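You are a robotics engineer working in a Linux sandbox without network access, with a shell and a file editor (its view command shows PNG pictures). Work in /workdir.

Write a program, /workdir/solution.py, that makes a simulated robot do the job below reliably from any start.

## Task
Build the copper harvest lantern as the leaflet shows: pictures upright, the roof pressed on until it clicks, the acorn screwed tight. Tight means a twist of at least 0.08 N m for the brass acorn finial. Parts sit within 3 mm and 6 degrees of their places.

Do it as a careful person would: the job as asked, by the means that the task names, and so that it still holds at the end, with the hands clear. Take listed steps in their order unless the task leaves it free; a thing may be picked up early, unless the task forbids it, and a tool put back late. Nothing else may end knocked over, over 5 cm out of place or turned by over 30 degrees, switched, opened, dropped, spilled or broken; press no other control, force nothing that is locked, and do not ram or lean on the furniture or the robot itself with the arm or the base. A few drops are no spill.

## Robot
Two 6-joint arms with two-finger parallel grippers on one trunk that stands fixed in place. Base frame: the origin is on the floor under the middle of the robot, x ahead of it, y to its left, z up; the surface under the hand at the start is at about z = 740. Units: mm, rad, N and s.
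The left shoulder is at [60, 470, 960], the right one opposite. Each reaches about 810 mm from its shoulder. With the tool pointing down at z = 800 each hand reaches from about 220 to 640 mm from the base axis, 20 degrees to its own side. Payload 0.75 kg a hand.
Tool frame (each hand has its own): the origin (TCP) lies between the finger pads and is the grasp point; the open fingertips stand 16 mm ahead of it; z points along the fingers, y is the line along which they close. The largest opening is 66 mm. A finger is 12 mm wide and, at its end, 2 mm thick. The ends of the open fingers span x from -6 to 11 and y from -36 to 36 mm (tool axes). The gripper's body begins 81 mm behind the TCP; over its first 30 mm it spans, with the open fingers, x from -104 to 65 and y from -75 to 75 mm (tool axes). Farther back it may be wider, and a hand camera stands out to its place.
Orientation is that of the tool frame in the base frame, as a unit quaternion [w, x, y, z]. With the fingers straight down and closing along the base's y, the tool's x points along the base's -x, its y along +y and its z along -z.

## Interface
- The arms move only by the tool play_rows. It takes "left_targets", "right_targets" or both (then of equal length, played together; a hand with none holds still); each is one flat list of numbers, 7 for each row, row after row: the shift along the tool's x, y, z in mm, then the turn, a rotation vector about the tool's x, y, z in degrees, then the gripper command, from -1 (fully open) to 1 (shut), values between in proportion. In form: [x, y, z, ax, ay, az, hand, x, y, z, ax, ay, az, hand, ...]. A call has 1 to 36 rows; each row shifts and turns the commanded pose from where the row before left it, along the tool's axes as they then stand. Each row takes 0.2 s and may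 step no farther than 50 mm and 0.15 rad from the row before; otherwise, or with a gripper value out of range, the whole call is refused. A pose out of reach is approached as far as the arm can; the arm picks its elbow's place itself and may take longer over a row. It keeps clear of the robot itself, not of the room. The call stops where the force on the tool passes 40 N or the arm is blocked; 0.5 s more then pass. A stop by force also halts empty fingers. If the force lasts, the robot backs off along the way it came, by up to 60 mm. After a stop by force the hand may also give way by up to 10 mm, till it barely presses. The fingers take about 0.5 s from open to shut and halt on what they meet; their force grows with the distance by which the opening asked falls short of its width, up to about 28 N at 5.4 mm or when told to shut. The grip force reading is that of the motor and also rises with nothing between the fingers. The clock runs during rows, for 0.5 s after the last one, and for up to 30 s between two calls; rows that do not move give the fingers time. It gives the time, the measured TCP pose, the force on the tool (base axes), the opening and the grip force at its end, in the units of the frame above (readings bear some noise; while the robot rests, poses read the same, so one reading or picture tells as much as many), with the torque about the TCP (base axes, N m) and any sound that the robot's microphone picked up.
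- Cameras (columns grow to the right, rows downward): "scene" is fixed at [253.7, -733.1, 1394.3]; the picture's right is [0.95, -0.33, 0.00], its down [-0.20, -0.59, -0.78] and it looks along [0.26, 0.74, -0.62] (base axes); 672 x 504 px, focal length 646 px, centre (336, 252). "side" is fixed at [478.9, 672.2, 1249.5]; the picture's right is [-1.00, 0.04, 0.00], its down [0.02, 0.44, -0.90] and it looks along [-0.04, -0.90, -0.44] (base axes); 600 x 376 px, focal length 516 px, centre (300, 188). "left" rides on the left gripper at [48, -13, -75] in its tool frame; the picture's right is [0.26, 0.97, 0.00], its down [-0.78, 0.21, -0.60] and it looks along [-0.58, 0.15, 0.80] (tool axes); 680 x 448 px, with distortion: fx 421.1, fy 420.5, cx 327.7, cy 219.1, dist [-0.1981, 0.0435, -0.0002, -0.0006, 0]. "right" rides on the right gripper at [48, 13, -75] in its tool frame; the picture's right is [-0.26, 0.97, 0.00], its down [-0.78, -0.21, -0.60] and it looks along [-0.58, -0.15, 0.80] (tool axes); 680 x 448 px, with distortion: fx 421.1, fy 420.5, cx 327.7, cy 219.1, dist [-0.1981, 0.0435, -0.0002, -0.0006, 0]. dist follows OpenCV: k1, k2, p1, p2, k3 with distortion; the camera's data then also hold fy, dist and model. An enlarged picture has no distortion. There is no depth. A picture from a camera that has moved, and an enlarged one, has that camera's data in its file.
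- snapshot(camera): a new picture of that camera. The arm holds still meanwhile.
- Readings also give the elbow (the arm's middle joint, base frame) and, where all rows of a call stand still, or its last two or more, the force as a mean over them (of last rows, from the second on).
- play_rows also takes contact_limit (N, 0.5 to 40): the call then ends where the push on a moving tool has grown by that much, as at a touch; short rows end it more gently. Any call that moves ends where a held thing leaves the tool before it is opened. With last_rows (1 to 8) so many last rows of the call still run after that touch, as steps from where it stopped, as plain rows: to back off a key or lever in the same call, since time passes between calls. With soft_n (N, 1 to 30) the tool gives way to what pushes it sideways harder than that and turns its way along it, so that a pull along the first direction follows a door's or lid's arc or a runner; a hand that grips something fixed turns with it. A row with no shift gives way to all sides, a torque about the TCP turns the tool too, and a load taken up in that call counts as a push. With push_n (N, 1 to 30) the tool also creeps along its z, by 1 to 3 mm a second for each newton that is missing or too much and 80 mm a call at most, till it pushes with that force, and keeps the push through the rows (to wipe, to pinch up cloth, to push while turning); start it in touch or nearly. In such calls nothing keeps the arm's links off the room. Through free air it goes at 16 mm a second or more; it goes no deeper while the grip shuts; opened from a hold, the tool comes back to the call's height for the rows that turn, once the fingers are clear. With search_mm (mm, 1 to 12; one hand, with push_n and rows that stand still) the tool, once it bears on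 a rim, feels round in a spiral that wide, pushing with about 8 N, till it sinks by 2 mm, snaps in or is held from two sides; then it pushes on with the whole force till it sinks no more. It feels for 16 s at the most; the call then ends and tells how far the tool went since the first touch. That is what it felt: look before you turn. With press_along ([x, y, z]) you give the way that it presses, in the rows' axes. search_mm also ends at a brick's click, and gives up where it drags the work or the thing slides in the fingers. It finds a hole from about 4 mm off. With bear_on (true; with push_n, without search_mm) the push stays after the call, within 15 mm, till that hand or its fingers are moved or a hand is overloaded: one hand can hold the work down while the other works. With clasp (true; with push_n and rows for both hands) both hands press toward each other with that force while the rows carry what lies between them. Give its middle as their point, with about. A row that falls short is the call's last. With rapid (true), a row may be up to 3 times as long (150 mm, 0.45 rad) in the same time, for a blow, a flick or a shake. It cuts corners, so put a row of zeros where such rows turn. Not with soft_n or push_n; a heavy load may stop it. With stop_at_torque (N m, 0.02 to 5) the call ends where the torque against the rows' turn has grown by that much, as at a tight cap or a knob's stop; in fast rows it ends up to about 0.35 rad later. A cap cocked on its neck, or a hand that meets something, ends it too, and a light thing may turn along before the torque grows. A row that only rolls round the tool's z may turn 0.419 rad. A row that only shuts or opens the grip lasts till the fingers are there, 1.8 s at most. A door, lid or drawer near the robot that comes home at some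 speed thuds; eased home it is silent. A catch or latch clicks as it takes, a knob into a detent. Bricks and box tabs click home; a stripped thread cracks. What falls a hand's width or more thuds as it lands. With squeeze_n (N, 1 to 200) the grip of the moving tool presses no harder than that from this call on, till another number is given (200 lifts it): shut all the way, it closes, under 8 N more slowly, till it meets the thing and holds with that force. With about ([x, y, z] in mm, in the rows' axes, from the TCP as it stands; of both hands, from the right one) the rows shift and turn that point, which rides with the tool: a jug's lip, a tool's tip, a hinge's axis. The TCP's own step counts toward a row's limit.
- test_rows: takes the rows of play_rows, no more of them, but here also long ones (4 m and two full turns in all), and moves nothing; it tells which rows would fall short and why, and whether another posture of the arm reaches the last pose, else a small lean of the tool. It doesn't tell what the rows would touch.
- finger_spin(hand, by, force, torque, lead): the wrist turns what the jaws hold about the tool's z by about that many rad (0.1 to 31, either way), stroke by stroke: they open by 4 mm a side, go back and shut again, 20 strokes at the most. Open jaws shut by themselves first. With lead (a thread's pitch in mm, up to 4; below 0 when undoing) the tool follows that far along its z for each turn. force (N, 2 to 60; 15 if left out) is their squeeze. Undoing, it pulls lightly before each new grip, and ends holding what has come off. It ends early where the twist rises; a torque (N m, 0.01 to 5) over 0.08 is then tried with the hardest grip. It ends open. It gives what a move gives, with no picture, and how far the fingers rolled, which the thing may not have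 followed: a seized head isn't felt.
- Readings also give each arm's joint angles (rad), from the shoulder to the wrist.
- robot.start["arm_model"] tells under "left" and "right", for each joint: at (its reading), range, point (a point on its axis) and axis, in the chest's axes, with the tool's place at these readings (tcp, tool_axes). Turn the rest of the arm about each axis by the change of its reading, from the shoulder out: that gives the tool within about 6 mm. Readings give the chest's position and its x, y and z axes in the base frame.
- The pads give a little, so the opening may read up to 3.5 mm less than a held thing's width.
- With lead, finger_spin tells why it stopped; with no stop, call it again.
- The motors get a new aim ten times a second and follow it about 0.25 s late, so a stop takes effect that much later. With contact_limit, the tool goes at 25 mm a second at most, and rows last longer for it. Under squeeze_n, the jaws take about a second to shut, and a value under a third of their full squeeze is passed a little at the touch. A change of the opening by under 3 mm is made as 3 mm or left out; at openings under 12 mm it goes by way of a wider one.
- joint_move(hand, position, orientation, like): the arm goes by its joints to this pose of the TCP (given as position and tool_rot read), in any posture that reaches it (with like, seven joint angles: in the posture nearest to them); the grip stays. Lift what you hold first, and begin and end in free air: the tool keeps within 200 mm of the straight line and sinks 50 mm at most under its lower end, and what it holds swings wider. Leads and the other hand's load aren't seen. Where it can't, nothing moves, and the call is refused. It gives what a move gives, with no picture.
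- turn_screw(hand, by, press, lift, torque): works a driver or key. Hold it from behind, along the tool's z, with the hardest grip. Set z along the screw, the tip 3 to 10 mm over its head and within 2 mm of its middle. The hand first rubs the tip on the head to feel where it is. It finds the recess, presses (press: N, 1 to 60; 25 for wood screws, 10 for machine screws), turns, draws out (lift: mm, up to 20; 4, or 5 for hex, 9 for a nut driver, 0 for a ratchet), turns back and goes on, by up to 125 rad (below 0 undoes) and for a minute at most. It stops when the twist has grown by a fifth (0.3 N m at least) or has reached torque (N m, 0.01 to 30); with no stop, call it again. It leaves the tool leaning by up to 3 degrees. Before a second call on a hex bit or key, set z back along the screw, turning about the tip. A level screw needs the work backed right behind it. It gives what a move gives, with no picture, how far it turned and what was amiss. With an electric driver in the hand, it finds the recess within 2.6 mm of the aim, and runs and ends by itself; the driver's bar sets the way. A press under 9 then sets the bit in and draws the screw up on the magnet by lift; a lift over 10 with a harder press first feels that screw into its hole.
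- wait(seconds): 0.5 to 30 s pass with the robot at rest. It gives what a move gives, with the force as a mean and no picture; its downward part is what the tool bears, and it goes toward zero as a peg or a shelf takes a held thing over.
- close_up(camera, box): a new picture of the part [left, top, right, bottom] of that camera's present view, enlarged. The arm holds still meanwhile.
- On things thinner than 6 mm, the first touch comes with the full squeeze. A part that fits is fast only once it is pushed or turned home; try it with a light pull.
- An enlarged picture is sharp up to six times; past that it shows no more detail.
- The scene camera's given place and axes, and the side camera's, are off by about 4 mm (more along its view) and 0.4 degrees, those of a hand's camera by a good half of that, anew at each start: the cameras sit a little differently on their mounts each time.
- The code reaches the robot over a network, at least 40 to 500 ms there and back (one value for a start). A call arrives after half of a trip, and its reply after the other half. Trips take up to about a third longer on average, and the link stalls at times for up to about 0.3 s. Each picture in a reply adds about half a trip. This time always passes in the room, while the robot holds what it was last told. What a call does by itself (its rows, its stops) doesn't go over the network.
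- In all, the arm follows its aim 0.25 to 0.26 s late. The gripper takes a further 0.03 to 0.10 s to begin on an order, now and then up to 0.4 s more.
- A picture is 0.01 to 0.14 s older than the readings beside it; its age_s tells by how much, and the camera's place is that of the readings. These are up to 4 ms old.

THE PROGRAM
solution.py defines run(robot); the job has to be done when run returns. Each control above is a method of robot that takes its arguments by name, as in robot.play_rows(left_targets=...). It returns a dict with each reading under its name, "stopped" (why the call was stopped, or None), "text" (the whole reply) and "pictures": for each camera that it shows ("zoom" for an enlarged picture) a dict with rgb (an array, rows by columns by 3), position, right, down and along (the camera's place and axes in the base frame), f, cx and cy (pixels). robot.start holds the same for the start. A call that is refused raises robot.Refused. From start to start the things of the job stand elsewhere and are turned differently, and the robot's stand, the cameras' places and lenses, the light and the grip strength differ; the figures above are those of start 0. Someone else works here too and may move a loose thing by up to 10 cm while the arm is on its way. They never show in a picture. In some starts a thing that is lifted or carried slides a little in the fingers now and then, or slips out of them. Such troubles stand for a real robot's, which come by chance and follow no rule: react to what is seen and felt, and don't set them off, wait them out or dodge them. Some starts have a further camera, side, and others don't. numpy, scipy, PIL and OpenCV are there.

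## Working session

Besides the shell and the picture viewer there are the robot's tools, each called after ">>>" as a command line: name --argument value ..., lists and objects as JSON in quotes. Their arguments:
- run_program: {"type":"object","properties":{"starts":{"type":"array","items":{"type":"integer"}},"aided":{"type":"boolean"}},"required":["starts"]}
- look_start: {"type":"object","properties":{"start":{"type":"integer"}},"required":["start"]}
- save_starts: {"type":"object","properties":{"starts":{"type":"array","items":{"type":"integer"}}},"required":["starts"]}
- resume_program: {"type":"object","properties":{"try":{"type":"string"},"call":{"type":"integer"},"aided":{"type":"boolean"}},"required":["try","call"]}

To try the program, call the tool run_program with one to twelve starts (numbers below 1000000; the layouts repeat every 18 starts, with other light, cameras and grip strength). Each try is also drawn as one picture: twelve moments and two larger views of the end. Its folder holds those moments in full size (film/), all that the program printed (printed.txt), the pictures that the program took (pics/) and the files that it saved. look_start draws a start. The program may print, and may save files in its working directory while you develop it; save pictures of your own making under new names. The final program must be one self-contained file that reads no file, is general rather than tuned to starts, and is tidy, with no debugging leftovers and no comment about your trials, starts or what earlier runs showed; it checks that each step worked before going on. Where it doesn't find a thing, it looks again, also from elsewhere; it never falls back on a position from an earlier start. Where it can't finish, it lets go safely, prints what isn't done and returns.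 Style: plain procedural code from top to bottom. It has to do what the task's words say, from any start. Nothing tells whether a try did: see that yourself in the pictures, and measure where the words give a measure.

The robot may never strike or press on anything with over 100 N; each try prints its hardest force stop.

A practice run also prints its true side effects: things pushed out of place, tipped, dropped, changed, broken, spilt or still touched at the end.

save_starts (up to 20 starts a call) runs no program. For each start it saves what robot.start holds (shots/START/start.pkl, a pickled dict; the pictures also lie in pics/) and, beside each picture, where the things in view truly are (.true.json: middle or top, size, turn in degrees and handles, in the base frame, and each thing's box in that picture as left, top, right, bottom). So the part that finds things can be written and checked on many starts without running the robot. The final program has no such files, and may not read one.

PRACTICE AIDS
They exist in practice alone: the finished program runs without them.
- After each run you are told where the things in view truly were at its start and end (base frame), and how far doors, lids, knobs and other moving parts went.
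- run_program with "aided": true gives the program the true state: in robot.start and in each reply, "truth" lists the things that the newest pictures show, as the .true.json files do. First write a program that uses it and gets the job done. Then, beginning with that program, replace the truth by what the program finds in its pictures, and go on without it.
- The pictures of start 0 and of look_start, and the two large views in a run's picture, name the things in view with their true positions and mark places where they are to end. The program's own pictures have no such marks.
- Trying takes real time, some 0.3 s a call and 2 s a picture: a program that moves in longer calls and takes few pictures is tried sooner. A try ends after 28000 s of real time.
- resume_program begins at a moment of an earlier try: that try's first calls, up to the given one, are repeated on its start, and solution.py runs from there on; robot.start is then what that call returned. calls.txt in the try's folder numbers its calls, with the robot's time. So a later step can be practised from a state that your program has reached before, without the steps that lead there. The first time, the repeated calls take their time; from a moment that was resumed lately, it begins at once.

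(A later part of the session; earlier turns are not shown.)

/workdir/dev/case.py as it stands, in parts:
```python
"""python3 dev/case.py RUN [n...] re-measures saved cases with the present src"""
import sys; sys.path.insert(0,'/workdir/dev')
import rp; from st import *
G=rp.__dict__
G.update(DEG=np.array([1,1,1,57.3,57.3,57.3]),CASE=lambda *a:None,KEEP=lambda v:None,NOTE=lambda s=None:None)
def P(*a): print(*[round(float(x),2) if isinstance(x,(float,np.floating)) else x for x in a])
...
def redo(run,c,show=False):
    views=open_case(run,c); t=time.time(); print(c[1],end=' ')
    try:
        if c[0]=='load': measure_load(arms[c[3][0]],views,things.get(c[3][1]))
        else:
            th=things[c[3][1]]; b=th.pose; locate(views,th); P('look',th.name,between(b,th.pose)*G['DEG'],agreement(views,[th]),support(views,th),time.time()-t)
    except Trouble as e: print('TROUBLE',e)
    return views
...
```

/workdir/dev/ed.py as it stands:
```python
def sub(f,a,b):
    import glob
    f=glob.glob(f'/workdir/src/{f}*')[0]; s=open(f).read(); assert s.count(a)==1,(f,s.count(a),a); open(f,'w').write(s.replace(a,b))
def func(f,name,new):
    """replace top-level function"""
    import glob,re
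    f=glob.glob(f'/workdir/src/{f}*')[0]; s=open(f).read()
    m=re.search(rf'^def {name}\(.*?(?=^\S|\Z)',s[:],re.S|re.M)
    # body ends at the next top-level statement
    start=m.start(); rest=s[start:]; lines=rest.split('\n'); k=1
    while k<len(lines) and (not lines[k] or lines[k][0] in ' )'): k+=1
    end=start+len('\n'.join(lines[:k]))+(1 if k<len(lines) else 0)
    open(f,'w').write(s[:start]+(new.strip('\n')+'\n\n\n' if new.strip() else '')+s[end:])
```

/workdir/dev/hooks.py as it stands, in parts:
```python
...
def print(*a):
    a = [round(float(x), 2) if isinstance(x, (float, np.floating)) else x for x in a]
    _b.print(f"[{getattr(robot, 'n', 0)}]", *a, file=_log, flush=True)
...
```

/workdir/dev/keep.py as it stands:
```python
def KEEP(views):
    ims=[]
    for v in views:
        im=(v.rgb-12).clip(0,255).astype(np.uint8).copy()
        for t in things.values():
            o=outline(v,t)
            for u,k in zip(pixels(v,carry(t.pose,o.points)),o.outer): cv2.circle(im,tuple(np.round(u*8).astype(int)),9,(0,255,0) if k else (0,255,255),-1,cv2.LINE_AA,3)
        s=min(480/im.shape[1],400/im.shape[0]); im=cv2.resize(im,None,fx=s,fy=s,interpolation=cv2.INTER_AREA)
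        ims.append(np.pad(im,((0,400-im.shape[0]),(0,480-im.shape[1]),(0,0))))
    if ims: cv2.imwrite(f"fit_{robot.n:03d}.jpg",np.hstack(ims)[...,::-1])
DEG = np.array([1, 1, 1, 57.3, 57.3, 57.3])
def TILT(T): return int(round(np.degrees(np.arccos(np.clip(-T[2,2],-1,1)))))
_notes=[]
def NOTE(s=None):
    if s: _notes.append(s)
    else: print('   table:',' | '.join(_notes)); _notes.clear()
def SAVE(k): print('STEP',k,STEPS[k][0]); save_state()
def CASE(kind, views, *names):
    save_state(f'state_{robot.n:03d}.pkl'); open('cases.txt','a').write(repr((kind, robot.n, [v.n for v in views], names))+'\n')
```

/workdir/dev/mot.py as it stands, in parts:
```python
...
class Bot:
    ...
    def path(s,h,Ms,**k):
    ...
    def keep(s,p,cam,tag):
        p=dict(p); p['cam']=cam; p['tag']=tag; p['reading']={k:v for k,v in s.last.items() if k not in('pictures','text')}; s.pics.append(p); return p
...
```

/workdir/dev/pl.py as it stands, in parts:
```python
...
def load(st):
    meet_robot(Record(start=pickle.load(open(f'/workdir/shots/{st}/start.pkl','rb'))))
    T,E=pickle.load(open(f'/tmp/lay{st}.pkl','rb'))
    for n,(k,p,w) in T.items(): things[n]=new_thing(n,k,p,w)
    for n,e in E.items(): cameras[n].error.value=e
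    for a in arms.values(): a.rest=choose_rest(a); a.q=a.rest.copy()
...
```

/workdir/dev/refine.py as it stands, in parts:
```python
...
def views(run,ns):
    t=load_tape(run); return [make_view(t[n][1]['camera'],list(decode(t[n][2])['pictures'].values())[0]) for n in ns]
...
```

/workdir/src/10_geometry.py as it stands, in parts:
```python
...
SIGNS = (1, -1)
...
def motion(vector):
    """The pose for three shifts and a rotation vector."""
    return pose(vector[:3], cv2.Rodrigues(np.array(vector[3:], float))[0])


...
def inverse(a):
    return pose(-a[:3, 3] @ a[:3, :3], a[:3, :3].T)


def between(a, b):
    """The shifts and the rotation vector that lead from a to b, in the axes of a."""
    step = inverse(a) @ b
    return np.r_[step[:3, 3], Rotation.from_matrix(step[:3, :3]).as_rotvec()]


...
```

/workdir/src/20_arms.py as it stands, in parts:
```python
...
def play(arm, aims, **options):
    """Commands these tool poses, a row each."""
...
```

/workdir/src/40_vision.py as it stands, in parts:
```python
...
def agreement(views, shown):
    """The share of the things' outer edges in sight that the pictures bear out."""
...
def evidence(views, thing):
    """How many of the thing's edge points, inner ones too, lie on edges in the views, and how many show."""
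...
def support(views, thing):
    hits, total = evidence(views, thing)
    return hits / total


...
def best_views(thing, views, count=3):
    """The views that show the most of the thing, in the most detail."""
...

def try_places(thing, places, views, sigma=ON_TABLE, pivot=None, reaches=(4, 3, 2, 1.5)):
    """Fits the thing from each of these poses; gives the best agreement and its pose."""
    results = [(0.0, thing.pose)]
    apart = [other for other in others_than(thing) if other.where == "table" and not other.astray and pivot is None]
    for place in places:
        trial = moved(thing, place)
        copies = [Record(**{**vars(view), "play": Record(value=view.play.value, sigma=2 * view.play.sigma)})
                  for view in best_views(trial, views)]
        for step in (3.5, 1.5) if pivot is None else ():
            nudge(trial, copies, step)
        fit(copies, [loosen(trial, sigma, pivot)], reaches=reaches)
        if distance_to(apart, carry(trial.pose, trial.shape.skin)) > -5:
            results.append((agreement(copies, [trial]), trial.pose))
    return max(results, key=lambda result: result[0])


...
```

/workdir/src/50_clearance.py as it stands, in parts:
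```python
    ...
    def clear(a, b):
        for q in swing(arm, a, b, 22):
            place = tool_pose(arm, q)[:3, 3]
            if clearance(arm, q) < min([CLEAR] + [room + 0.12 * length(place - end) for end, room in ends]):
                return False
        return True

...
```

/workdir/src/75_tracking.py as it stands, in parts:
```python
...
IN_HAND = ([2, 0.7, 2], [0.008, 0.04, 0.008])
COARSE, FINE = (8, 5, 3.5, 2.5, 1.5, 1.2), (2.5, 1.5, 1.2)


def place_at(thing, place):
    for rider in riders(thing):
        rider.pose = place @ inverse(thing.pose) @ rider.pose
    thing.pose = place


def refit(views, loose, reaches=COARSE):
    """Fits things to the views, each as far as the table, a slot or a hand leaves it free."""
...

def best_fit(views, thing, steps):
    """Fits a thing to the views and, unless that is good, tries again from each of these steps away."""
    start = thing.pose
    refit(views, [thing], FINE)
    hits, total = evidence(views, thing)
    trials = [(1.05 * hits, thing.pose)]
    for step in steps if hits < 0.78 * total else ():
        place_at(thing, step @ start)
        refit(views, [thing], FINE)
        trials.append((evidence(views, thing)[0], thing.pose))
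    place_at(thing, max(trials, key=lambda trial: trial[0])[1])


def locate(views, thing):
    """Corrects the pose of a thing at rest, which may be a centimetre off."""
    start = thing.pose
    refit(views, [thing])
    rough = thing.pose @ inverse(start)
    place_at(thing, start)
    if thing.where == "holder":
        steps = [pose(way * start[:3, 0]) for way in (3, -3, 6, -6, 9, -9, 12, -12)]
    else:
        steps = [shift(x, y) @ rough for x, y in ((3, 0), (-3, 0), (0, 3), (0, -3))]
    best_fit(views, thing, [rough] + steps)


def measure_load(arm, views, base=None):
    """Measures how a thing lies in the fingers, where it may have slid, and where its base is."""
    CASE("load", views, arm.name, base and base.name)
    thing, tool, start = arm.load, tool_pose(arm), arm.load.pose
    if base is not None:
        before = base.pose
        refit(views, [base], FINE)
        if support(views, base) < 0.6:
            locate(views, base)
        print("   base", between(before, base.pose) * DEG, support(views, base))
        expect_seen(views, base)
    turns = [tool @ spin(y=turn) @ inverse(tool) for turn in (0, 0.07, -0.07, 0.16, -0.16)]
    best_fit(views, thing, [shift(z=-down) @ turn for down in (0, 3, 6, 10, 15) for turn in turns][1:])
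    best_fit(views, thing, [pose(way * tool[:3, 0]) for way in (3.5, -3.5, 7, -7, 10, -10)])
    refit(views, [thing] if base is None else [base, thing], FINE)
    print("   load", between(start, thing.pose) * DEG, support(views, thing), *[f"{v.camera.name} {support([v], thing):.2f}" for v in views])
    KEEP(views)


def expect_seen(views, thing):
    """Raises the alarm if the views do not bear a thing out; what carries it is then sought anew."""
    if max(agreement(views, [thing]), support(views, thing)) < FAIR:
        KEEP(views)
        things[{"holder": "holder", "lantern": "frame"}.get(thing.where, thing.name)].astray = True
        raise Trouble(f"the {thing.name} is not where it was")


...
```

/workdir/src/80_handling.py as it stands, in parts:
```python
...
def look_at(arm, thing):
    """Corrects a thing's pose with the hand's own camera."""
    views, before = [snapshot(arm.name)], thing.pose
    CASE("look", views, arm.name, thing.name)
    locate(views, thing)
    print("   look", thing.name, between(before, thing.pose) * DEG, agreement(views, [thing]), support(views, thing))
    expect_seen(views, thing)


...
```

View /tmp/m.png

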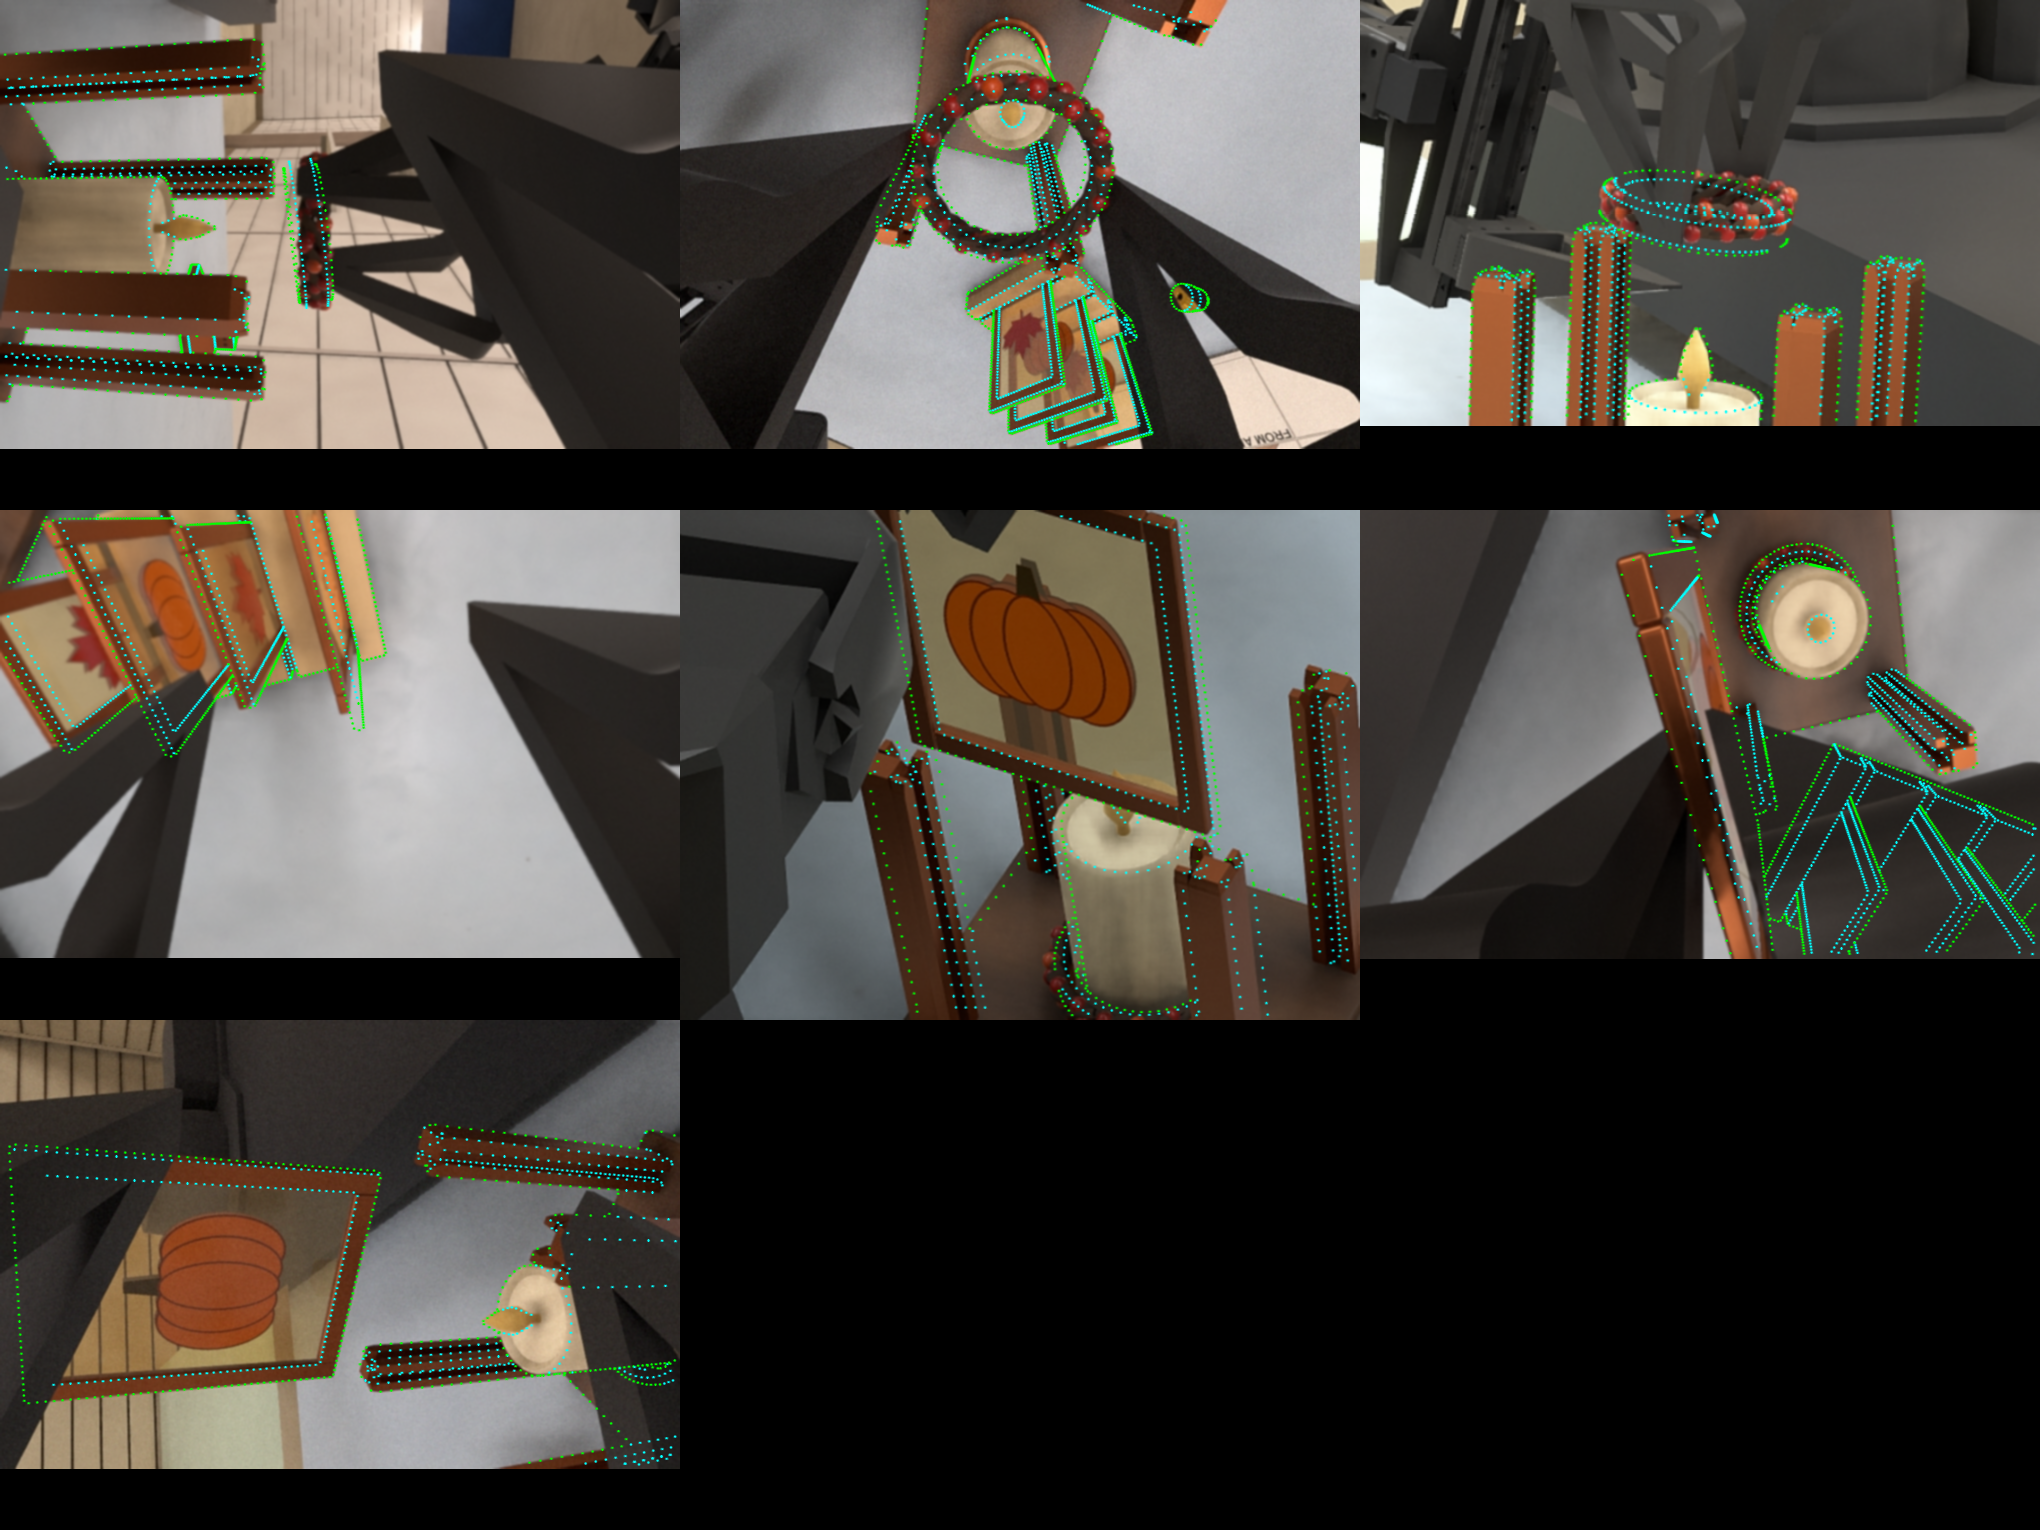

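```bash
cd /workdir; python3 - <<'E'
import sys; sys.path.insert(0,'/workdir/dev')
from ed import *
func('75','best_fit','')
func('75','locate','''
def locate(views, thing):
    """Fits a thing to the views. As a fit may catch on a parallel edge, it tries the neighbouring ones too."""
    def trial(place, reaches=FINE):
        place_at(thing, place)
        refit(views, [thing], reaches)
        hits, total = evidence(views, thing)
        return Record(pose=thing.pose, share=hits / total, merit=hits ** 2 / total)

    start = thing.pose
    best = trial(start)
    steps = [thing.pivot @ motion(sign * size * np.eye(6)[axis]) @ inverse(thing.pivot) for sign in SIGNS
             for axis, sizes in SIDE_STEPS.get(thing.where, SIDE_STEPS["table"]).items() for size in sizes]
    while best.share < 0.88:
        rival = max([trial(best.pose, COARSE)] + [trial(step @ best.pose) for step in steps], key=lambda one: one.merit)
        NOTE(f"{best.share:.2f} {rival.merit / (best.merit + 1e-9):.2f}")
        if rival.merit < 1.1 * best.merit + 1:
            break
        best = rival
    trial(best.pose)
''')
sub('75','''    start = thing.pose
    best = trial(start)
''','''    best = trial(thing.pose)
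''')
sub('75','''COARSE, FINE = (8, 5, 3.5, 2.5, 1.5, 1.2), (2.5, 1.5, 1.2)
''','''COARSE, FINE = (8, 5, 3.5, 2.5, 1.5, 1.2), (2.5, 1.5, 1.2)
SIDE_STEPS = {"hand": {0: (3.5, 7), 2: (3.5, 7, 12), 3: (0.016,), 4: (0.05, 0.13)},
              "holder": {0: (3.5, 7), 3: (0.035, 0.07)}, "table": {0: (3,), 1: (3,)}}
''')
func('75','measure_load','''
def measure_load(arm, views, base=None):
    """Measures how a thing lies in the fingers, where it may have slid, and where its base is."""
    CASE("load", views, arm.name, base and base.name)
    thing, start = arm.load, arm.load.pose
    if base is not None:
        before = base.pose
        locate(views, base)
        print("   base", between(before, base.pose) * DEG, support(views, base), NOTES())
        expect_seen(views, base)
    locate(views, thing)
    refit(views, [thing] if base is None else [base, thing], FINE)
    print("   load", between(start, thing.pose) * DEG, support(views, thing), *[f"{v.camera.name} {support([v], thing):.2f}" for v in views], NOTES())
    KEEP(views)
''')
sub('80','agreement(views, [thing]), support(views, thing))','agreement(views, [thing]), support(views, thing), NOTES())')
sub('75','''    NOTE()
''','''    print("   table:", NOTES())
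''')
s=open('/workdir/dev/keep.py').read()
s=s.replace('''def NOTE(s=None):
    if s: _notes.append(s)
    else: print('   table:',' | '.join(_notes)); _notes.clear()
''','''def NOTE(s): _notes.append(s)
def NOTES(): s=' | '.join(_notes); _notes.clear(); return s
''')
open('/workdir/dev/keep.py','w').write(s)
s=open('/workdir/dev/case.py').read()
s=s.replace("NOTE=lambda s=None:None)","NOTE=lambda s:_n.append(s),NOTES=lambda:(' | '.join(_n),_n.clear())[0])\n_n=[]").replace("time.time()-t)","G['NOTES']())")
open('/workdir/dev/case.py','w').write(s)
E
(time python3 dev/case.py 025_start1 > /tmp/c1.txt &  python3 dev/case.py 025_start2 > /tmp/c2.txt; wait) 2>&1 | grep real;  grep -v base /tmp/c1.txt | cut -c1-150 | sed -n '14,50p'; echo; grep -v base /tmp/c2.txt | cut -c1-150
```

```text
real	0m51.051s
158 look frame [-0.52 -0.15 -0.05 -0.02  0.01 -0.02] 0.9 0.77 0.77 1.00
160 look frame [-0.04 -0.03  0.02 -0.01 -0.02 -0.  ] 0.88 0.75 0.75 1.00
173 look frame [ 0.22 -0.74 -0.05 -0.   -0.01 -0.3 ] 0.86 0.75 0.76 0.99
183 look candle [-0.04  0.25 -0.03 -0.01  0.    0.93] 0.78 0.66 0.67 1.01
   load [-1.18 -0.83  0.88 -0.25  0.31  0.01] 0.84 scene 0.69 right 0.52 left 0.78 side 0.88 0.82 1.05
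   load [ 0.61  1.03  1.04  0.14 -0.06 -0.05] 0.73 right 0.70 left 0.69 side 0.69 0.79 1.09
   load [ 0.24 -0.63  0.06 -0.14 -0.18 -0.05] 0.73 right 0.73 left 0.70 side 0.64 0.78 1.02
239 look ring [-1.   -0.43 -0.12 -0.    0.   -3.99] 0.84 0.54 0.42 1.65 | 0.53 1.02
   load [0.09 1.75 0.39 4.23 0.02 0.04] 0.53 right 0.37 left 0.54 side 0.56 0.45 1.35 | 0.51 1.14 | 0.54 0.92
   load [ 0.19 -0.45  0.53 -0.8   0.11  0.02] 0.52 right 0.48 left 0.51 side 0.49 0.52 1.04
282 look second narrow pane [-1.2   0.88 -0.03  2.57  0.   -0.29] 0.6 0.69 0.74 1.19 | 0.69 1.03
303 look holder [-3.03  3.07  0.13 -0.   -0.01  0.1 ] 0.86 0.77 0.36 4.34 | 0.77 1.02
308 look first wide pane [-7.47  1.08  0.06  2.33 -0.    0.15] 0.8 0.72 0.58 1.60 | 0.72 1.07
   load [ 9.17  0.78  0.5   0.1   0.31 -0.27] 0.91 scene 0.93 right 0.68 left 0.96 0.62 1.28 | 0.68 2.25
   load [10.06  0.83 -0.    0.24 -0.04 -0.1 ] 0.91 scene 0.93 right 0.70 left 0.93 0.60 1.28 | 0.65 2.41
   load [13.81 -0.68  0.8  -0.12 -2.33 -0.2 ] 0.94 scene 0.94 right 0.84 left 0.94 0.62 1.30 | 0.67 2.31
   load [ 9.88  0.92 -0.2   0.47 -0.11 -0.23] 0.94 scene 0.92 right 0.85 left 0.96 0.65 1.30 | 0.71 2.07
   load [ 9.69  0.07  0.07  0.05  0.26 -0.3 ] 0.92 scene 0.93 right 0.83 left 0.92 0.64 1.19 | 0.68 2.17
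   load [12.07 -0.24  0.65 -0.23 -1.66 -0.17] 0.91 scene 0.93 right 0.78 left 0.91 0.65 1.20 | 0.68 2.13
   load [ 9.89  0.88  0.16  0.37  0.08 -0.41] 0.92 scene 0.94 right 0.80 left 0.92 0.64 1.20 | 0.68 2.24
   load [ 8.75 -0.68 -3.97  0.   -0.04 -0.29] 0.91 scene 0.95 right 0.75 left 0.90 0.49 3.30 | 0.82 1.41
   load [ 9.18  1.11 -2.23  0.72  0.4  -0.26] 0.92 scene 0.95 right 0.77 left 0.92 0.58 1.55 | 0.69 2.15
   load [ 2.94 -0.63  0.21 -0.11 -1.57 -0.19] 0.63 scene 0.55 right 0.67 left 0.65 0.68 1.04
   load [10.12  0.29 -0.07  0.2  -0.02 -0.15] 0.92 scene 0.94 right 0.78 left 0.91 0.65 1.16 | 0.68 2.16
   load [12.84  0.62  0.62  0.27 -1.81 -0.29] 0.93 scene 0.95 right 0.81 left 0.93 0.67 1.17 | 0.70 2.16
   load [ 9.82  0.33 -0.05  0.3   0.16 -0.28] 0.93 scene 0.95 right 0.76 left 0.95 0.69 1.18 | 0.72 2.01
   load [ 0.01 -0.96 -0.39 -0.53 -0.12  0.08] 0.64 scene 0.53 right 0.71 left 0.64 0.67 1.10
   load [ 5.51 -1.08 -1.77 -0.49 -1.45 -0.57] 0.62 scene 0.53 right 0.77 left 0.65 side 0.52 0.45 1.88 | 0.62 1.47 | 0.75 1.23 | 0.83 1.09
   load [ 0.32 -0.37 -0.06 -0.16  0.09 -0.13] 0.77 scene 0.96 right 0.76 left 0.65 side 0.57 0.62 1.46 | 0.76 0.99
   load [ 2.93  0.55  0.13  0.13 -1.82  0.04] 0.64 scene 0.55 right 0.77 left 0.66 side 0.57 0.63 1.00
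   load [ 7.77 -0.68  0.31 -0.16 -0.03  0.37] 0.89 scene 0.96 right 0.80 left 0.92 side 0.74 0.62 1.48 | 0.77 1.19 | 0.80 1.26
   load [ 0.45  0.2   0.15  0.07 -0.08 -0.35] 0.76 scene 0.96 right 0.75 left 0.65 side 0.57 0.63 1.42 | 0.77 1.01
   load [11.84 -1.69  0.03 -0.19 -2.23  0.29] 0.89 scene 0.95 right 0.78 left 0.92 side 0.72 0.52 1.49 | 0.65 2.08
   load [-0.35  1.51  0.22  0.25  0.16 -0.31] 0.63 scene 0.56 right 0.67 left 0.65 side 0.57 0.59 1.60 | 0.76 1.00

35 look ring [-0.14 -0.17 -0.01 -0.   -0.01  1.41] 0.78 0.48 0.50 1.03
82 look ring [ 0.33 -0.25 -0.06  0.    0.   -2.06] 0.86 0.53 0.50 1.03
96    load [-0.28 -0.43  3.6   0.45 -0.25 -0.07] 0.64 scene 0.67 left 0.64 side 0.52 0.47 1.73 | 0.62 1.04
108 look ring [-0.3  -0.46 -0.04  0.   -0.   -2.  ] 0.77 0.51 0.47 1.05
110 look frame [ 0.36 -0.22 -0.07  0.08 -0.1   0.06] 0.88 0.78 0.78 1.01
130 look frame [-5.22  4.58  0.09 -0.02 -0.05  0.88] 0.87 0.76 0.11 32.01 | 0.69 1.19 | 0.77 1.00
132 look frame [-0.57  2.01  0.25 -0.07  0.01 -0.41] 0.91 0.82 0.53 2.13 | 0.79 1.00
146 look frame [ 0.33 -1.02  0.31 -0.05  0.02  0.5 ] 0.92 0.8 0.80 0.96
148 look frame [-0.16  0.15  0.19 -0.03  0.02  0.01] 0.91 0.8 0.81 0.98
164 look frame [ 0.49 -0.08  0.15 -0.01 -0.    0.38] 0.92 0.79 0.79 1.00
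169 look candle [ 0.1  -0.89 -0.06  0.01 -0.   -0.3 ] 0.77 0.7 0.71 1.01
   load [ 0.97  0.21  0.78  0.24 -0.76  0.02] 0.83 right 0.82 left 0.73 side 0.82 0.84 1.02
   load [-0.63 -0.23  0.37 -0.07  0.37  0.02] 0.76 right 0.80 left 0.57 side 0.85 0.84 1.00
208 look ring [-0.16  0.09 -0.05  0.   -0.   -0.48] 0.84 0.54 0.48 1.38 | 0.56 0.93
   load [ 0.6  -0.17  0.15  0.18 -0.11 -0.05] 0.52 right 0.53 left 0.46 side 0.55 0.55 0.97
   load [-0.01 -0.27  0.25 -0.04 -0.19 -0.04] 0.55 right 0.53 left 0.55 side 0.51 0.55 1.04
251 look second wide pane [-0.46  0.37  0.04  0.28  0.01  0.17] 0.76 0.63 0.59 1.43 | 0.73 1.21 | 0.81 0.91
   load [-0.78  0.12  1.35 -0.4   0.25  0.01] 0.77 scene 0.60 right 0.79 left 0.72 side 0.95 0.88 1.03
   load [ 0.42  0.24 -0.05  0.18 -0.11 -0.1 ] 0.87 scene 0.93 right 0.81 left 0.77 side 0.84 0.87 1.00
290 look first wide pane [ 0.39  0.37  0.01  0.63 -0.01 -0.76] 0.79 0.73 0.63 1.44 | 0.73 1.02
   load [ 0.34  0.33  1.07  0.6  -0.28 -0.01] 0.74 scene 0.47 right 0.82 left 0.79 side 0.93 0.85 1.06
   load [ 1.    0.05 -0.23  0.06 -0.16 -0.01] 0.74 scene 0.49 right 0.78 left 0.79 side 0.93 0.87 1.05
   load [-0.39  0.54  0.4   0.09 -0.05  0.03] 0.89 scene 0.91 right 0.77 left 0.81 side 0.93 
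   load [ 0.56 -0.52 -0.26 -0.02 -0.08 -0.03] 0.88 scene 0.87 right 0.79 left 0.80 side 0.92 0.85 1.01
356 look first narrow pane [ 0.68  0.67 -0.01  0.95 -0.01 -0.09] 0.66 0.59 0.66 0.97
   load [ 0.74 -1.11 -2.01  0.02 -0.07 -0.95] 0.77 scene 0.51 right 0.74 left 0.96 0.86 1.22
   load [ 1.08  1.25 -0.67  0.6   0.25  0.27] 0.76 scene 0.45 right 0.82 left 0.96 0.88 1.20
   load [ 0.13 -0.93  0.11 -0.24 -0.3   0.28] 0.96 scene 0.96 right 0.81 left 0.97 
407 look second narrow pane [ 0.22  0.24  0.06  0.97  0.04 -0.41] 0.86 0.9 0.47 4.60
   load [ 0.26  0.37  2.21 -0.02 -0.27 -0.48] 0.66 scene 0.69 right 0.70 left 0.68 side 0.53 0.71 1.40 | 0.84 1.03
   load [-0.57 -0.24 -1.29 -0.1   0.06  0.34] 0.52 scene 0.46 right 0.66 left 0.71 side 0.28 0.79 1.01
452 look roof [ 0.85  0.1   0.26 -0.15  0.22  0.21] 0.94 0.83 0.77 1.18 | 0.83 0.99
   load [-0.89 -0.91 -3.08 -0.37 -0.2  -0.03] 0.87 scene 0.86 right 0.85 left 0.78 side 0.91 0.59 2.22 | 0.87 0.98
   load [ 0.35  0.63 -0.86  0.2   0.1   0.02] 0.86 scene 0.87 right 0.78 left 0.78 side 0.91 0.86 1.00
   load [-0.26 -0.14 -0.11 -0.08 -0.03 -0.01] 0.85 scene 0.87 right 0.78 left 0.79 side 0.90 0.85 1.00
   load [-0.05  0.23 -0.13  0.01  0.    0.  ] 0.86 scene 0.86 right 0.82 left 0.78 side 0.91 0.86 1.00
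543 look roof [-0.74 -0.5  -0.1   0.09 -0.12  0.03] 0.94 0.74 0.67 1.23 | 0.75 0.96
553 look roof [ 0.47 -0.6  -0.7   0.04  0.26  0.03] 0.92 0.73 0.65 1.28 | 0.73 0.95
585 look acorn [-0.15 -0.43  0.63 -1.15 -0.01 -0.14] 0.79 0.66 0.67 0.94
635 look acorn [-0.13  4.13  0.55 21.1   0.    2.52] 0.77 0.68 0.23 7.74 | 0.68 0.99
648    load [ 0.41 -0.13 -0.19  2.42 -2.65 -4.56] 0.81 right 0.80 side 0.72 0.65 1.13 | 0.69 1.23 | 0.76 1.11
658 look acorn [ 0.03 -0.47 -0.87  4.43 -0.01  0.53] 0.74 0.6 0.54 1.02
660 look acorn [-0.25 -1.35  1.76  0.47 -0.01  0.06] 0.78 0.76 0.38 3.93 | 0.76 0.98
702 look acorn [-0.4  -1.34  3.66  0.23 -0.01  0.03] 0.81 0.83 0.43 3.43 | 0.83 0.98
717    load [ 0.05 -0.07 -1.07 -0.11  0.46  0.  ] 0.72 right 0.80 side 0.56 0.68 1.14 | 0.72 1.04
731 look acorn [ 1.1   0.03  0.08 -0.   -0.   -0.52] 0.72 0.73 0.78 0.63
735 look acorn [-1.8   0.13  0.07 -0.   -0.    0.23] 0.64 0.68 0.47 1.69 | 0.62 1.00
   load [ 0.4  -0.04 -1.36  0.87 -0.79 -0.  ] 0.81 scene 0.74 right 0.78 left 0.70 0.80 1.06
   load [ 0.01 -0.46  0.3  -0.23  0.34 -0.01] 0.79 scene 0.67 right 0.76 left 0.77 side 0.59 0.80 1.03
945 look roof [-0.28  0.32  0.   -0.01 -0.01 -0.91] 0.06 0.1 0.10 0.91
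```

```bash
cd /workdir; python3 - <<'E'
import sys; sys.path.insert(0,'/workdir/dev')
from ed import *
sub('40','''def try_places(''','''def copy_of(view, slack=1):
    """A view that a trial fit may shift, by so many times its usual play, without harm to the original."""
    return Record(**{**vars(view), "play": Record(value=view.play.value, sigma=slack * view.play.sigma)})


def try_places(''')
sub('40','''        copies = [Record(**{**vars(view), "play": Record(value=view.play.value, sigma=2 * view.play.sigma)})
                  for view in best_views(trial, views)]
''','''        copies = [copy_of(view, 2) for view in best_views(trial, views)]
''')
sub('75','''        place_at(thing, place)
        refit(views, [thing], reaches)
        hits, total = evidence(views, thing)
''','''        copies = [copy_of(view) for view in views]
        place_at(thing, place)
        refit(copies, [thing], reaches)
        hits, total = evidence(copies, thing)
''')
sub('75','''    trial(best.pose)
''','''    place_at(thing, best.pose)
    refit(views, [thing], FINE)
''')
sub('75','''{"hand": {0: (3.5, 7), 2: (3.5, 7, 12), 3: (0.016,), 4: (0.05, 0.13)},
              "holder": {0: (3.5, 7), 3''','''{"hand": {0: (3.5, 7, 11), 2: (3.5, 7, 11), 3: (0.016,), 4: (0.05, 0.13)},
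              "holder": {0: (3.5, 7, 11), 3''')
E
(time python3 dev/case.py 025_start1 > /tmp/c1.txt &  python3 dev/case.py 025_start2 > /tmp/c2.txt; wait) 2>&1 | grep real;  grep -v base /tmp/c1.txt | cut -c1-150 | sed -n '18,50p'; echo; grep -v base /tmp/c2.txt | grep -E "load|pane" | cut -c1-150;  python3 dev/case.py 025_start1 282 303 308
```

```text
real	0m50.586s
   load [-1.18 -0.82  0.88 -0.25  0.31  0.  ] 0.84 scene 0.69 right 0.52 left 0.78 side 0.88 0.82 1.04
   load [ 0.61  1.03  1.04  0.14 -0.06 -0.05] 0.73 right 0.70 left 0.69 side 0.69 0.79 1.01
   load [ 0.25 -0.63  0.04 -0.14 -0.18 -0.05] 0.73 right 0.73 left 0.70 side 0.64 0.78 1.01
239 look ring [-0.97 -0.46 -0.14 -0.    0.   -3.07] 0.83 0.54 0.42 1.55 | 0.51 1.06
   load [-0.05  0.93  1.79  1.84  0.6  -0.03] 0.51 right 0.41 left 0.52 side 0.47 0.45 1.27 | 0.52 0.99
   load [ 0.04 -0.47  0.36 -0.72  0.39  0.  ] 0.53 right 0.47 left 0.52 side 0.52 0.52 1.02
282 look second narrow pane [-2.37  0.88 -0.04  2.57  0.   -0.26] 0.59 0.7 0.74 1.20 | 0.70 0.98
303 look holder [-3.02  3.07  0.13 -0.   -0.01  0.1 ] 0.86 0.77 0.36 4.34 | 0.77 1.02
308 look first wide pane [-7.47  1.08  0.06  2.33 -0.    0.15] 0.8 0.72 0.58 1.60 | 0.72 1.08
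   load [ 9.17  0.79  0.5   0.12  0.32 -0.25] 0.92 scene 0.92 right 0.70 left 0.96 0.62 2.23 | 0.82 1.34
   load [10.07  0.82 -0.    0.25 -0.04 -0.09] 0.92 scene 0.93 right 0.72 left 0.93 0.60 2.04 | 0.75 1.54
   load [13.82 -0.69  0.8  -0.12 -2.33 -0.2 ] 0.94 scene 0.94 right 0.83 left 0.94 0.61 3.04
   load [ 9.89  0.91 -0.24  0.47 -0.11 -0.22] 0.94 scene 0.92 right 0.85 left 0.96 0.64 2.13 | 0.82 1.31
   load [ 9.69  0.06  0.06  0.05  0.26 -0.3 ] 0.92 scene 0.93 right 0.83 left 0.92 0.64 2.62
   load [12.07 -0.24  0.63 -0.22 -1.65 -0.17] 0.91 scene 0.92 right 0.79 left 0.91 0.65 2.08 | 0.82 1.23
   load [ 9.89  0.87  0.14  0.37  0.08 -0.4 ] 0.92 scene 0.94 right 0.79 left 0.92 0.64 1.43 | 0.66 1.84
   load [ 8.75 -0.63 -3.96  0.02 -0.04 -0.29] 0.91 scene 0.95 right 0.75 left 0.90 0.50 4.39
   load [ 9.18  1.11 -2.24  0.72  0.4  -0.26] 0.92 scene 0.95 right 0.77 left 0.92 0.58 3.34
   load [12.53 -0.25  1.02  0.12 -1.5  -0.33] 0.92 scene 0.93 right 0.79 left 0.91 0.67 1.39 | 0.69 1.77
   load [10.12  0.28 -0.07  0.2  -0.03 -0.15] 0.92 scene 0.94 right 0.78 left 0.91 0.65 1.41 | 0.68 1.79
   load [12.84  0.59  0.61  0.26 -1.81 -0.29] 0.93 scene 0.95 right 0.82 left 0.93 0.66 1.40 | 0.67 1.82
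   load [ 9.82  0.34 -0.04  0.3   0.16 -0.27] 0.93 scene 0.95 right 0.75 left 0.95 0.69 1.38 | 0.70 1.71
   load [ 9.67 -0.32  0.15 -0.15  0.01 -0.2 ] 0.92 scene 0.96 right 0.74 left 0.91 0.67 1.30 | 0.66 1.85
   load [12.94 -1.29 -1.61 -0.5  -1.54 -0.41] 0.89 scene 0.96 right 0.79 left 0.91 side 0.72 0.45 2.21 | 0.67 1.75 | 0.87 0.99
   load [ 7.55 -0.6  -0.08 -0.14 -0.05  0.17] 0.88 scene 0.95 right 0.80 left 0.88 side 0.75 0.62 1.68 | 0.78 1.30
   load [10.51  0.3   0.34  0.14 -1.91  0.16] 0.88 scene 0.95 right 0.82 left 0.86 side 0.77 0.63 1.41 | 0.75 1.52
   load [ 7.76 -0.68  0.31 -0.16 -0.03  0.37] 0.89 scene 0.96 right 0.80 left 0.91 side 0.74 0.62 2.06 | 0.87 1.08
   load [ 7.65 -0.03  0.09  0.1  -0.22 -0.05] 0.89 scene 0.96 right 0.78 left 0.91 side 0.72 0.64 1.86 | 0.84 1.12
   load [11.84 -1.68  0.03 -0.19 -2.23  0.3 ] 0.89 scene 0.95 right 0.77 left 0.92 side 0.73 0.52 2.13 | 0.77 1.40 | 0.87 1.03
   load [6.99 1.2  0.21 0.18 0.01 0.02] 0.9 scene 0.97 right 0.82 left 0.93 side 0.74 0.59 1.63 | 0.76 1.50

96    load [-0.3  -0.45  3.63  0.44 -0.19 -0.05] 0.63 scene 0.66 left 0.64 side 0.50 0.47 1.74 | 0.62 1.03
   load [ 0.96  0.21  0.78  0.24 -0.77  0.02] 0.83 right 0.81 left 0.73 side 0.82 0.84 1.01
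   load [-0.62 -0.23  0.37 -0.07  0.38  0.02] 0.76 right 0.80 left 0.57 side 0.85 0.84 1.04
   load [ 0.6  -0.2   0.15  0.12 -0.09 -0.05] 0.52 right 0.52 left 0.47 side 0.55 0.55 1.00
   load [-0.17 -0.28  0.19  0.05  0.2  -0.03] 0.55 right 0.60 left 0.51 side 0.54 0.54 1.11
251 look second wide pane [-7.68  0.74  0.02  0.36 -0.02  0.36] 0.71 0.75 0.59 1.37 | 0.75 1.02
   load [-0.35  0.51  1.64 -0.2   0.1  -0.07] 0.89 scene 0.93 right 0.80 left 0.76 side 0.95 0.88 1.02
   load [ 0.42  0.24 -0.05  0.18 -0.1  -0.1 ] 0.87 scene 0.93 right 0.81 left 0.76 side 0.84 0.86 1.00
290 look first wide pane [ 0.39  0.37  0.01  0.63 -0.01 -0.76] 0.79 0.73 0.63 1.44 | 0.73 1.08
   load [-0.03 -0.05  1.3   0.38 -0.12 -0.06] 0.89 scene 0.91 right 0.79 left 0.79 side 0.94 0.85 1.06
   load [ 0.64 -0.39  0.22 -0.14 -0.09 -0.05] 0.88 scene 0.86 right 0.78 left 0.80 side 0.94 0.87 1.02
   load [-0.38  0.54  0.4   0.09 -0.05  0.03] 0.89 scene 0.92 right 0.77 left 0.81 side 0.93 
   load [ 0.54 -0.54 -0.28 -0.04 -0.04 -0.03] 0.88 scene 0.87 right 0.78 left 0.80 side 0.92 0.85 1.08
356 look first narrow pane [ 0.68  0.7  -0.01  0.96 -0.01 -0.03] 0.66 0.59 0.66 1.10
   load [ 0.52 -1.28 -2.05 -0.05 -0.13 -0.88] 0.96 scene 0.95 right 0.80 left 0.95 0.86 1.22
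   load [ 0.57  1.4  -0.65  0.62  0.14  0.04] 0.95 scene 0.93 right 0.78 left 0.96 
   load [ 0.13 -0.92  0.11 -0.23 -0.29  0.28] 0.96 scene 0.95 right 0.81 left 0.97 
407 look second narrow pane [ 0.23  0.24  0.05  0.97  0.04 -0.41] 0.86 0.9 0.47 4.60
   load [ 0.25  0.34  2.31 -0.08 -0.23 -0.44] 0.81 scene 0.84 right 0.66 left 0.63 side 0.94 0.82 1.08
   load [-0.81 -0.75 -1.19 -0.35  0.17  0.08] 0.67 scene 0.48 right 0.72 left 0.66 side 0.77 0.79 1.02
   load [-0.9  -0.91 -3.09 -0.37 -0.2  -0.03] 0.87 scene 0.86 right 0.85 left 0.77 side 0.91 0.60 2.20 | 0.88 0.99
   load [ 0.34  0.63 -0.86  0.2   0.1   0.02] 0.86 scene 0.87 right 0.78 left 0.78 side 0.91 0.86 1.00
   load [-0.26 -0.14 -0.12 -0.08 -0.03 -0.01] 0.85 scene 0.87 right 0.78 left 0.79 side 0.90 0.85 1.00
   load [-0.05  0.23 -0.13  0.01  0.    0.  ] 0.86 scene 0.86 right 0.82 left 0.77 side 0.91 0.86 1.02
648    load [ 0.38 -0.29 -0.17  1.77 -2.7  -3.58] 0.74 right 0.73 side 0.66 0.65 1.26 | 0.73 1.11
717    load [ 0.2  -0.07 -0.81  0.01 -0.45  0.  ] 0.74 right 0.84 side 0.57 0.68 1.08
   load [ 0.41 -0.03 -1.37  0.89 -0.84 -0.01] 0.82 scene 0.74 right 0.79 left 0.72 0.80 1.05
   load [-0.01 -0.48  0.3  -0.32  0.44 -0.02] 0.8 scene 0.69 right 0.76 left 0.78 side 0.59 0.81 1.01
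282 look second narrow pane [-2.37  0.88 -0.04  2.57  0.   -0.26] 0.59 0.7 0.74 1.20 | 0.70 0.98
303 look holder [-3.02  3.07  0.13 -0.   -0.01  0.1 ] 0.86 0.77 0.36 4.34 | 0.77 1.02
308 look first wide pane [-7.47  1.08  0.06  2.33 -0.    0.15] 0.8 0.72 0.58 1.60 | 0.72 1.08
```

View /tmp/m.png

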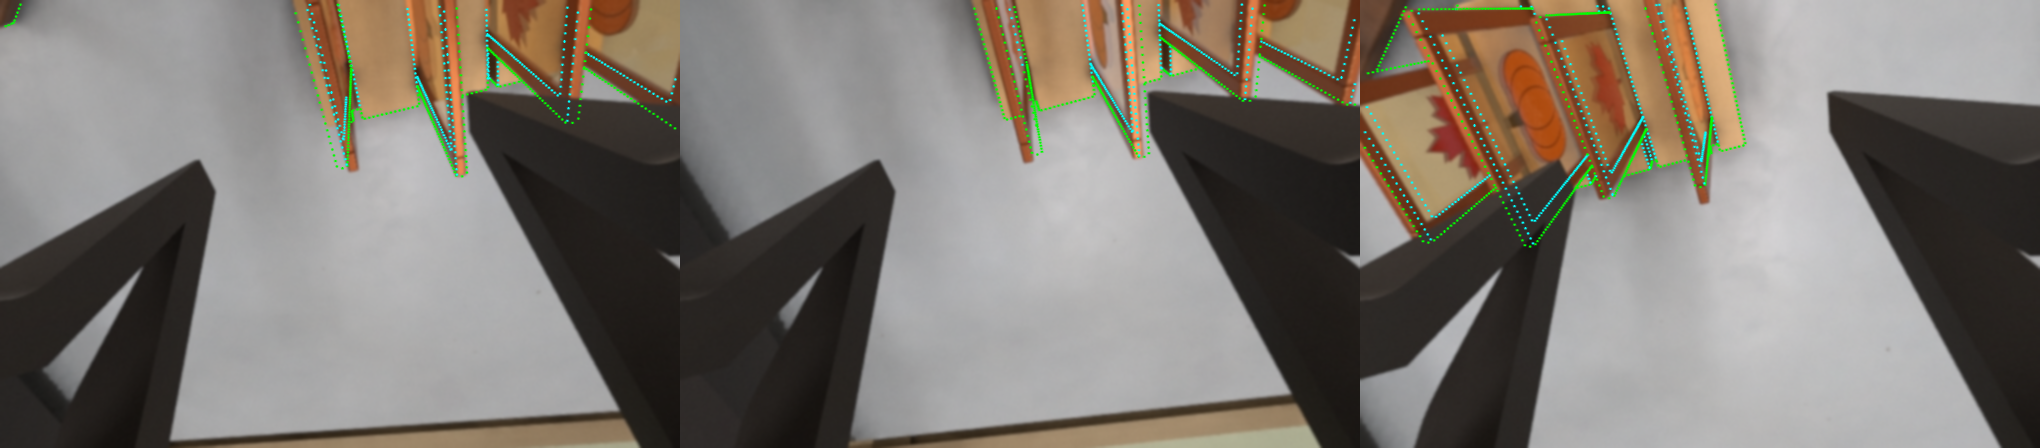

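```bash
cd /workdir; python3 dev/case.py 025_start2 945 635 702; sed -n '/STEP 12/,+12p' runs/025_start2/log.txt | cut -c1-220
```

```text
635 look acorn [-0.13  4.13  0.55 21.11  0.    2.52] 0.77 0.68 0.23 7.74 | 0.68 0.99
702 look acorn [-0.4  -1.34  3.68  0.24 -0.01  0.03] 0.8 0.82 0.43 3.49 | 0.84 0.98
945 look roof [-0.26  0.33  0.   -0.01 -0.01 -0.92] 0.06 0.1 0.10 0.88
[764] STEP 12 screw the acorn tight
[766]    table: frame 106 0.00 | holde 280 0.93
[794]    find again frame 0.88 [286.08 -14.39 740.01] table
[813]    stroke 8.72 [0.15 0.14 0.12 0.11 0.11 0.11 0.14 0.13 0.16] [-0.64 -1.28 84.23]
[832]    stroke 14.04 [0.13 0.14 0.13 0.11 0.11 0.1  0.1  0.13 0.11 0.09 0.11 0.13 0.14 0.14] [-0.06 -1.15 84.91]
[854]    stroke 19.36 [0.1  0.1  0.12 0.13 0.14 0.12 0.1  0.12 0.11 0.13 0.14 0.1  0.12 0.1 ] [ 0.09 -1.41 82.74]
[873]    stroke 24.68 [0.16 0.12 0.14 0.16 0.1  0.15 0.13 0.13 0.12 0.1  0.14 0.15 0.1  0.1 ] [ 0.84 -1.25 83.  ]
[893]    stroke 30.0 [0.14 0.16 0.14 0.12 0.16 0.14 0.1  0.16 0.12 0.11 0.1  0.14 0.16 0.11] [ 2.15 -1.15 81.48]
[912]    stroke 35.32 [0.11 0.14 0.12 0.12 0.12 0.13 0.13 0.11 0.15 0.12 0.14 0.13 0.1  0.14] [ 1.14 -0.67 81.35]
[940]    tight 38.54 [0.11 0.14 0.1  0.16 0.12 0.12 0.21 0.3  0.34] 0.26 0.31 ['heard: snap']
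[946]    look roof [-1.14  0.74  0.01 -0.    0.01  0.29] 0.06 0.09
[946] Trouble: the roof is not where it was.
[951]    table: frame 98 0.00 | holde 279 0.94
```

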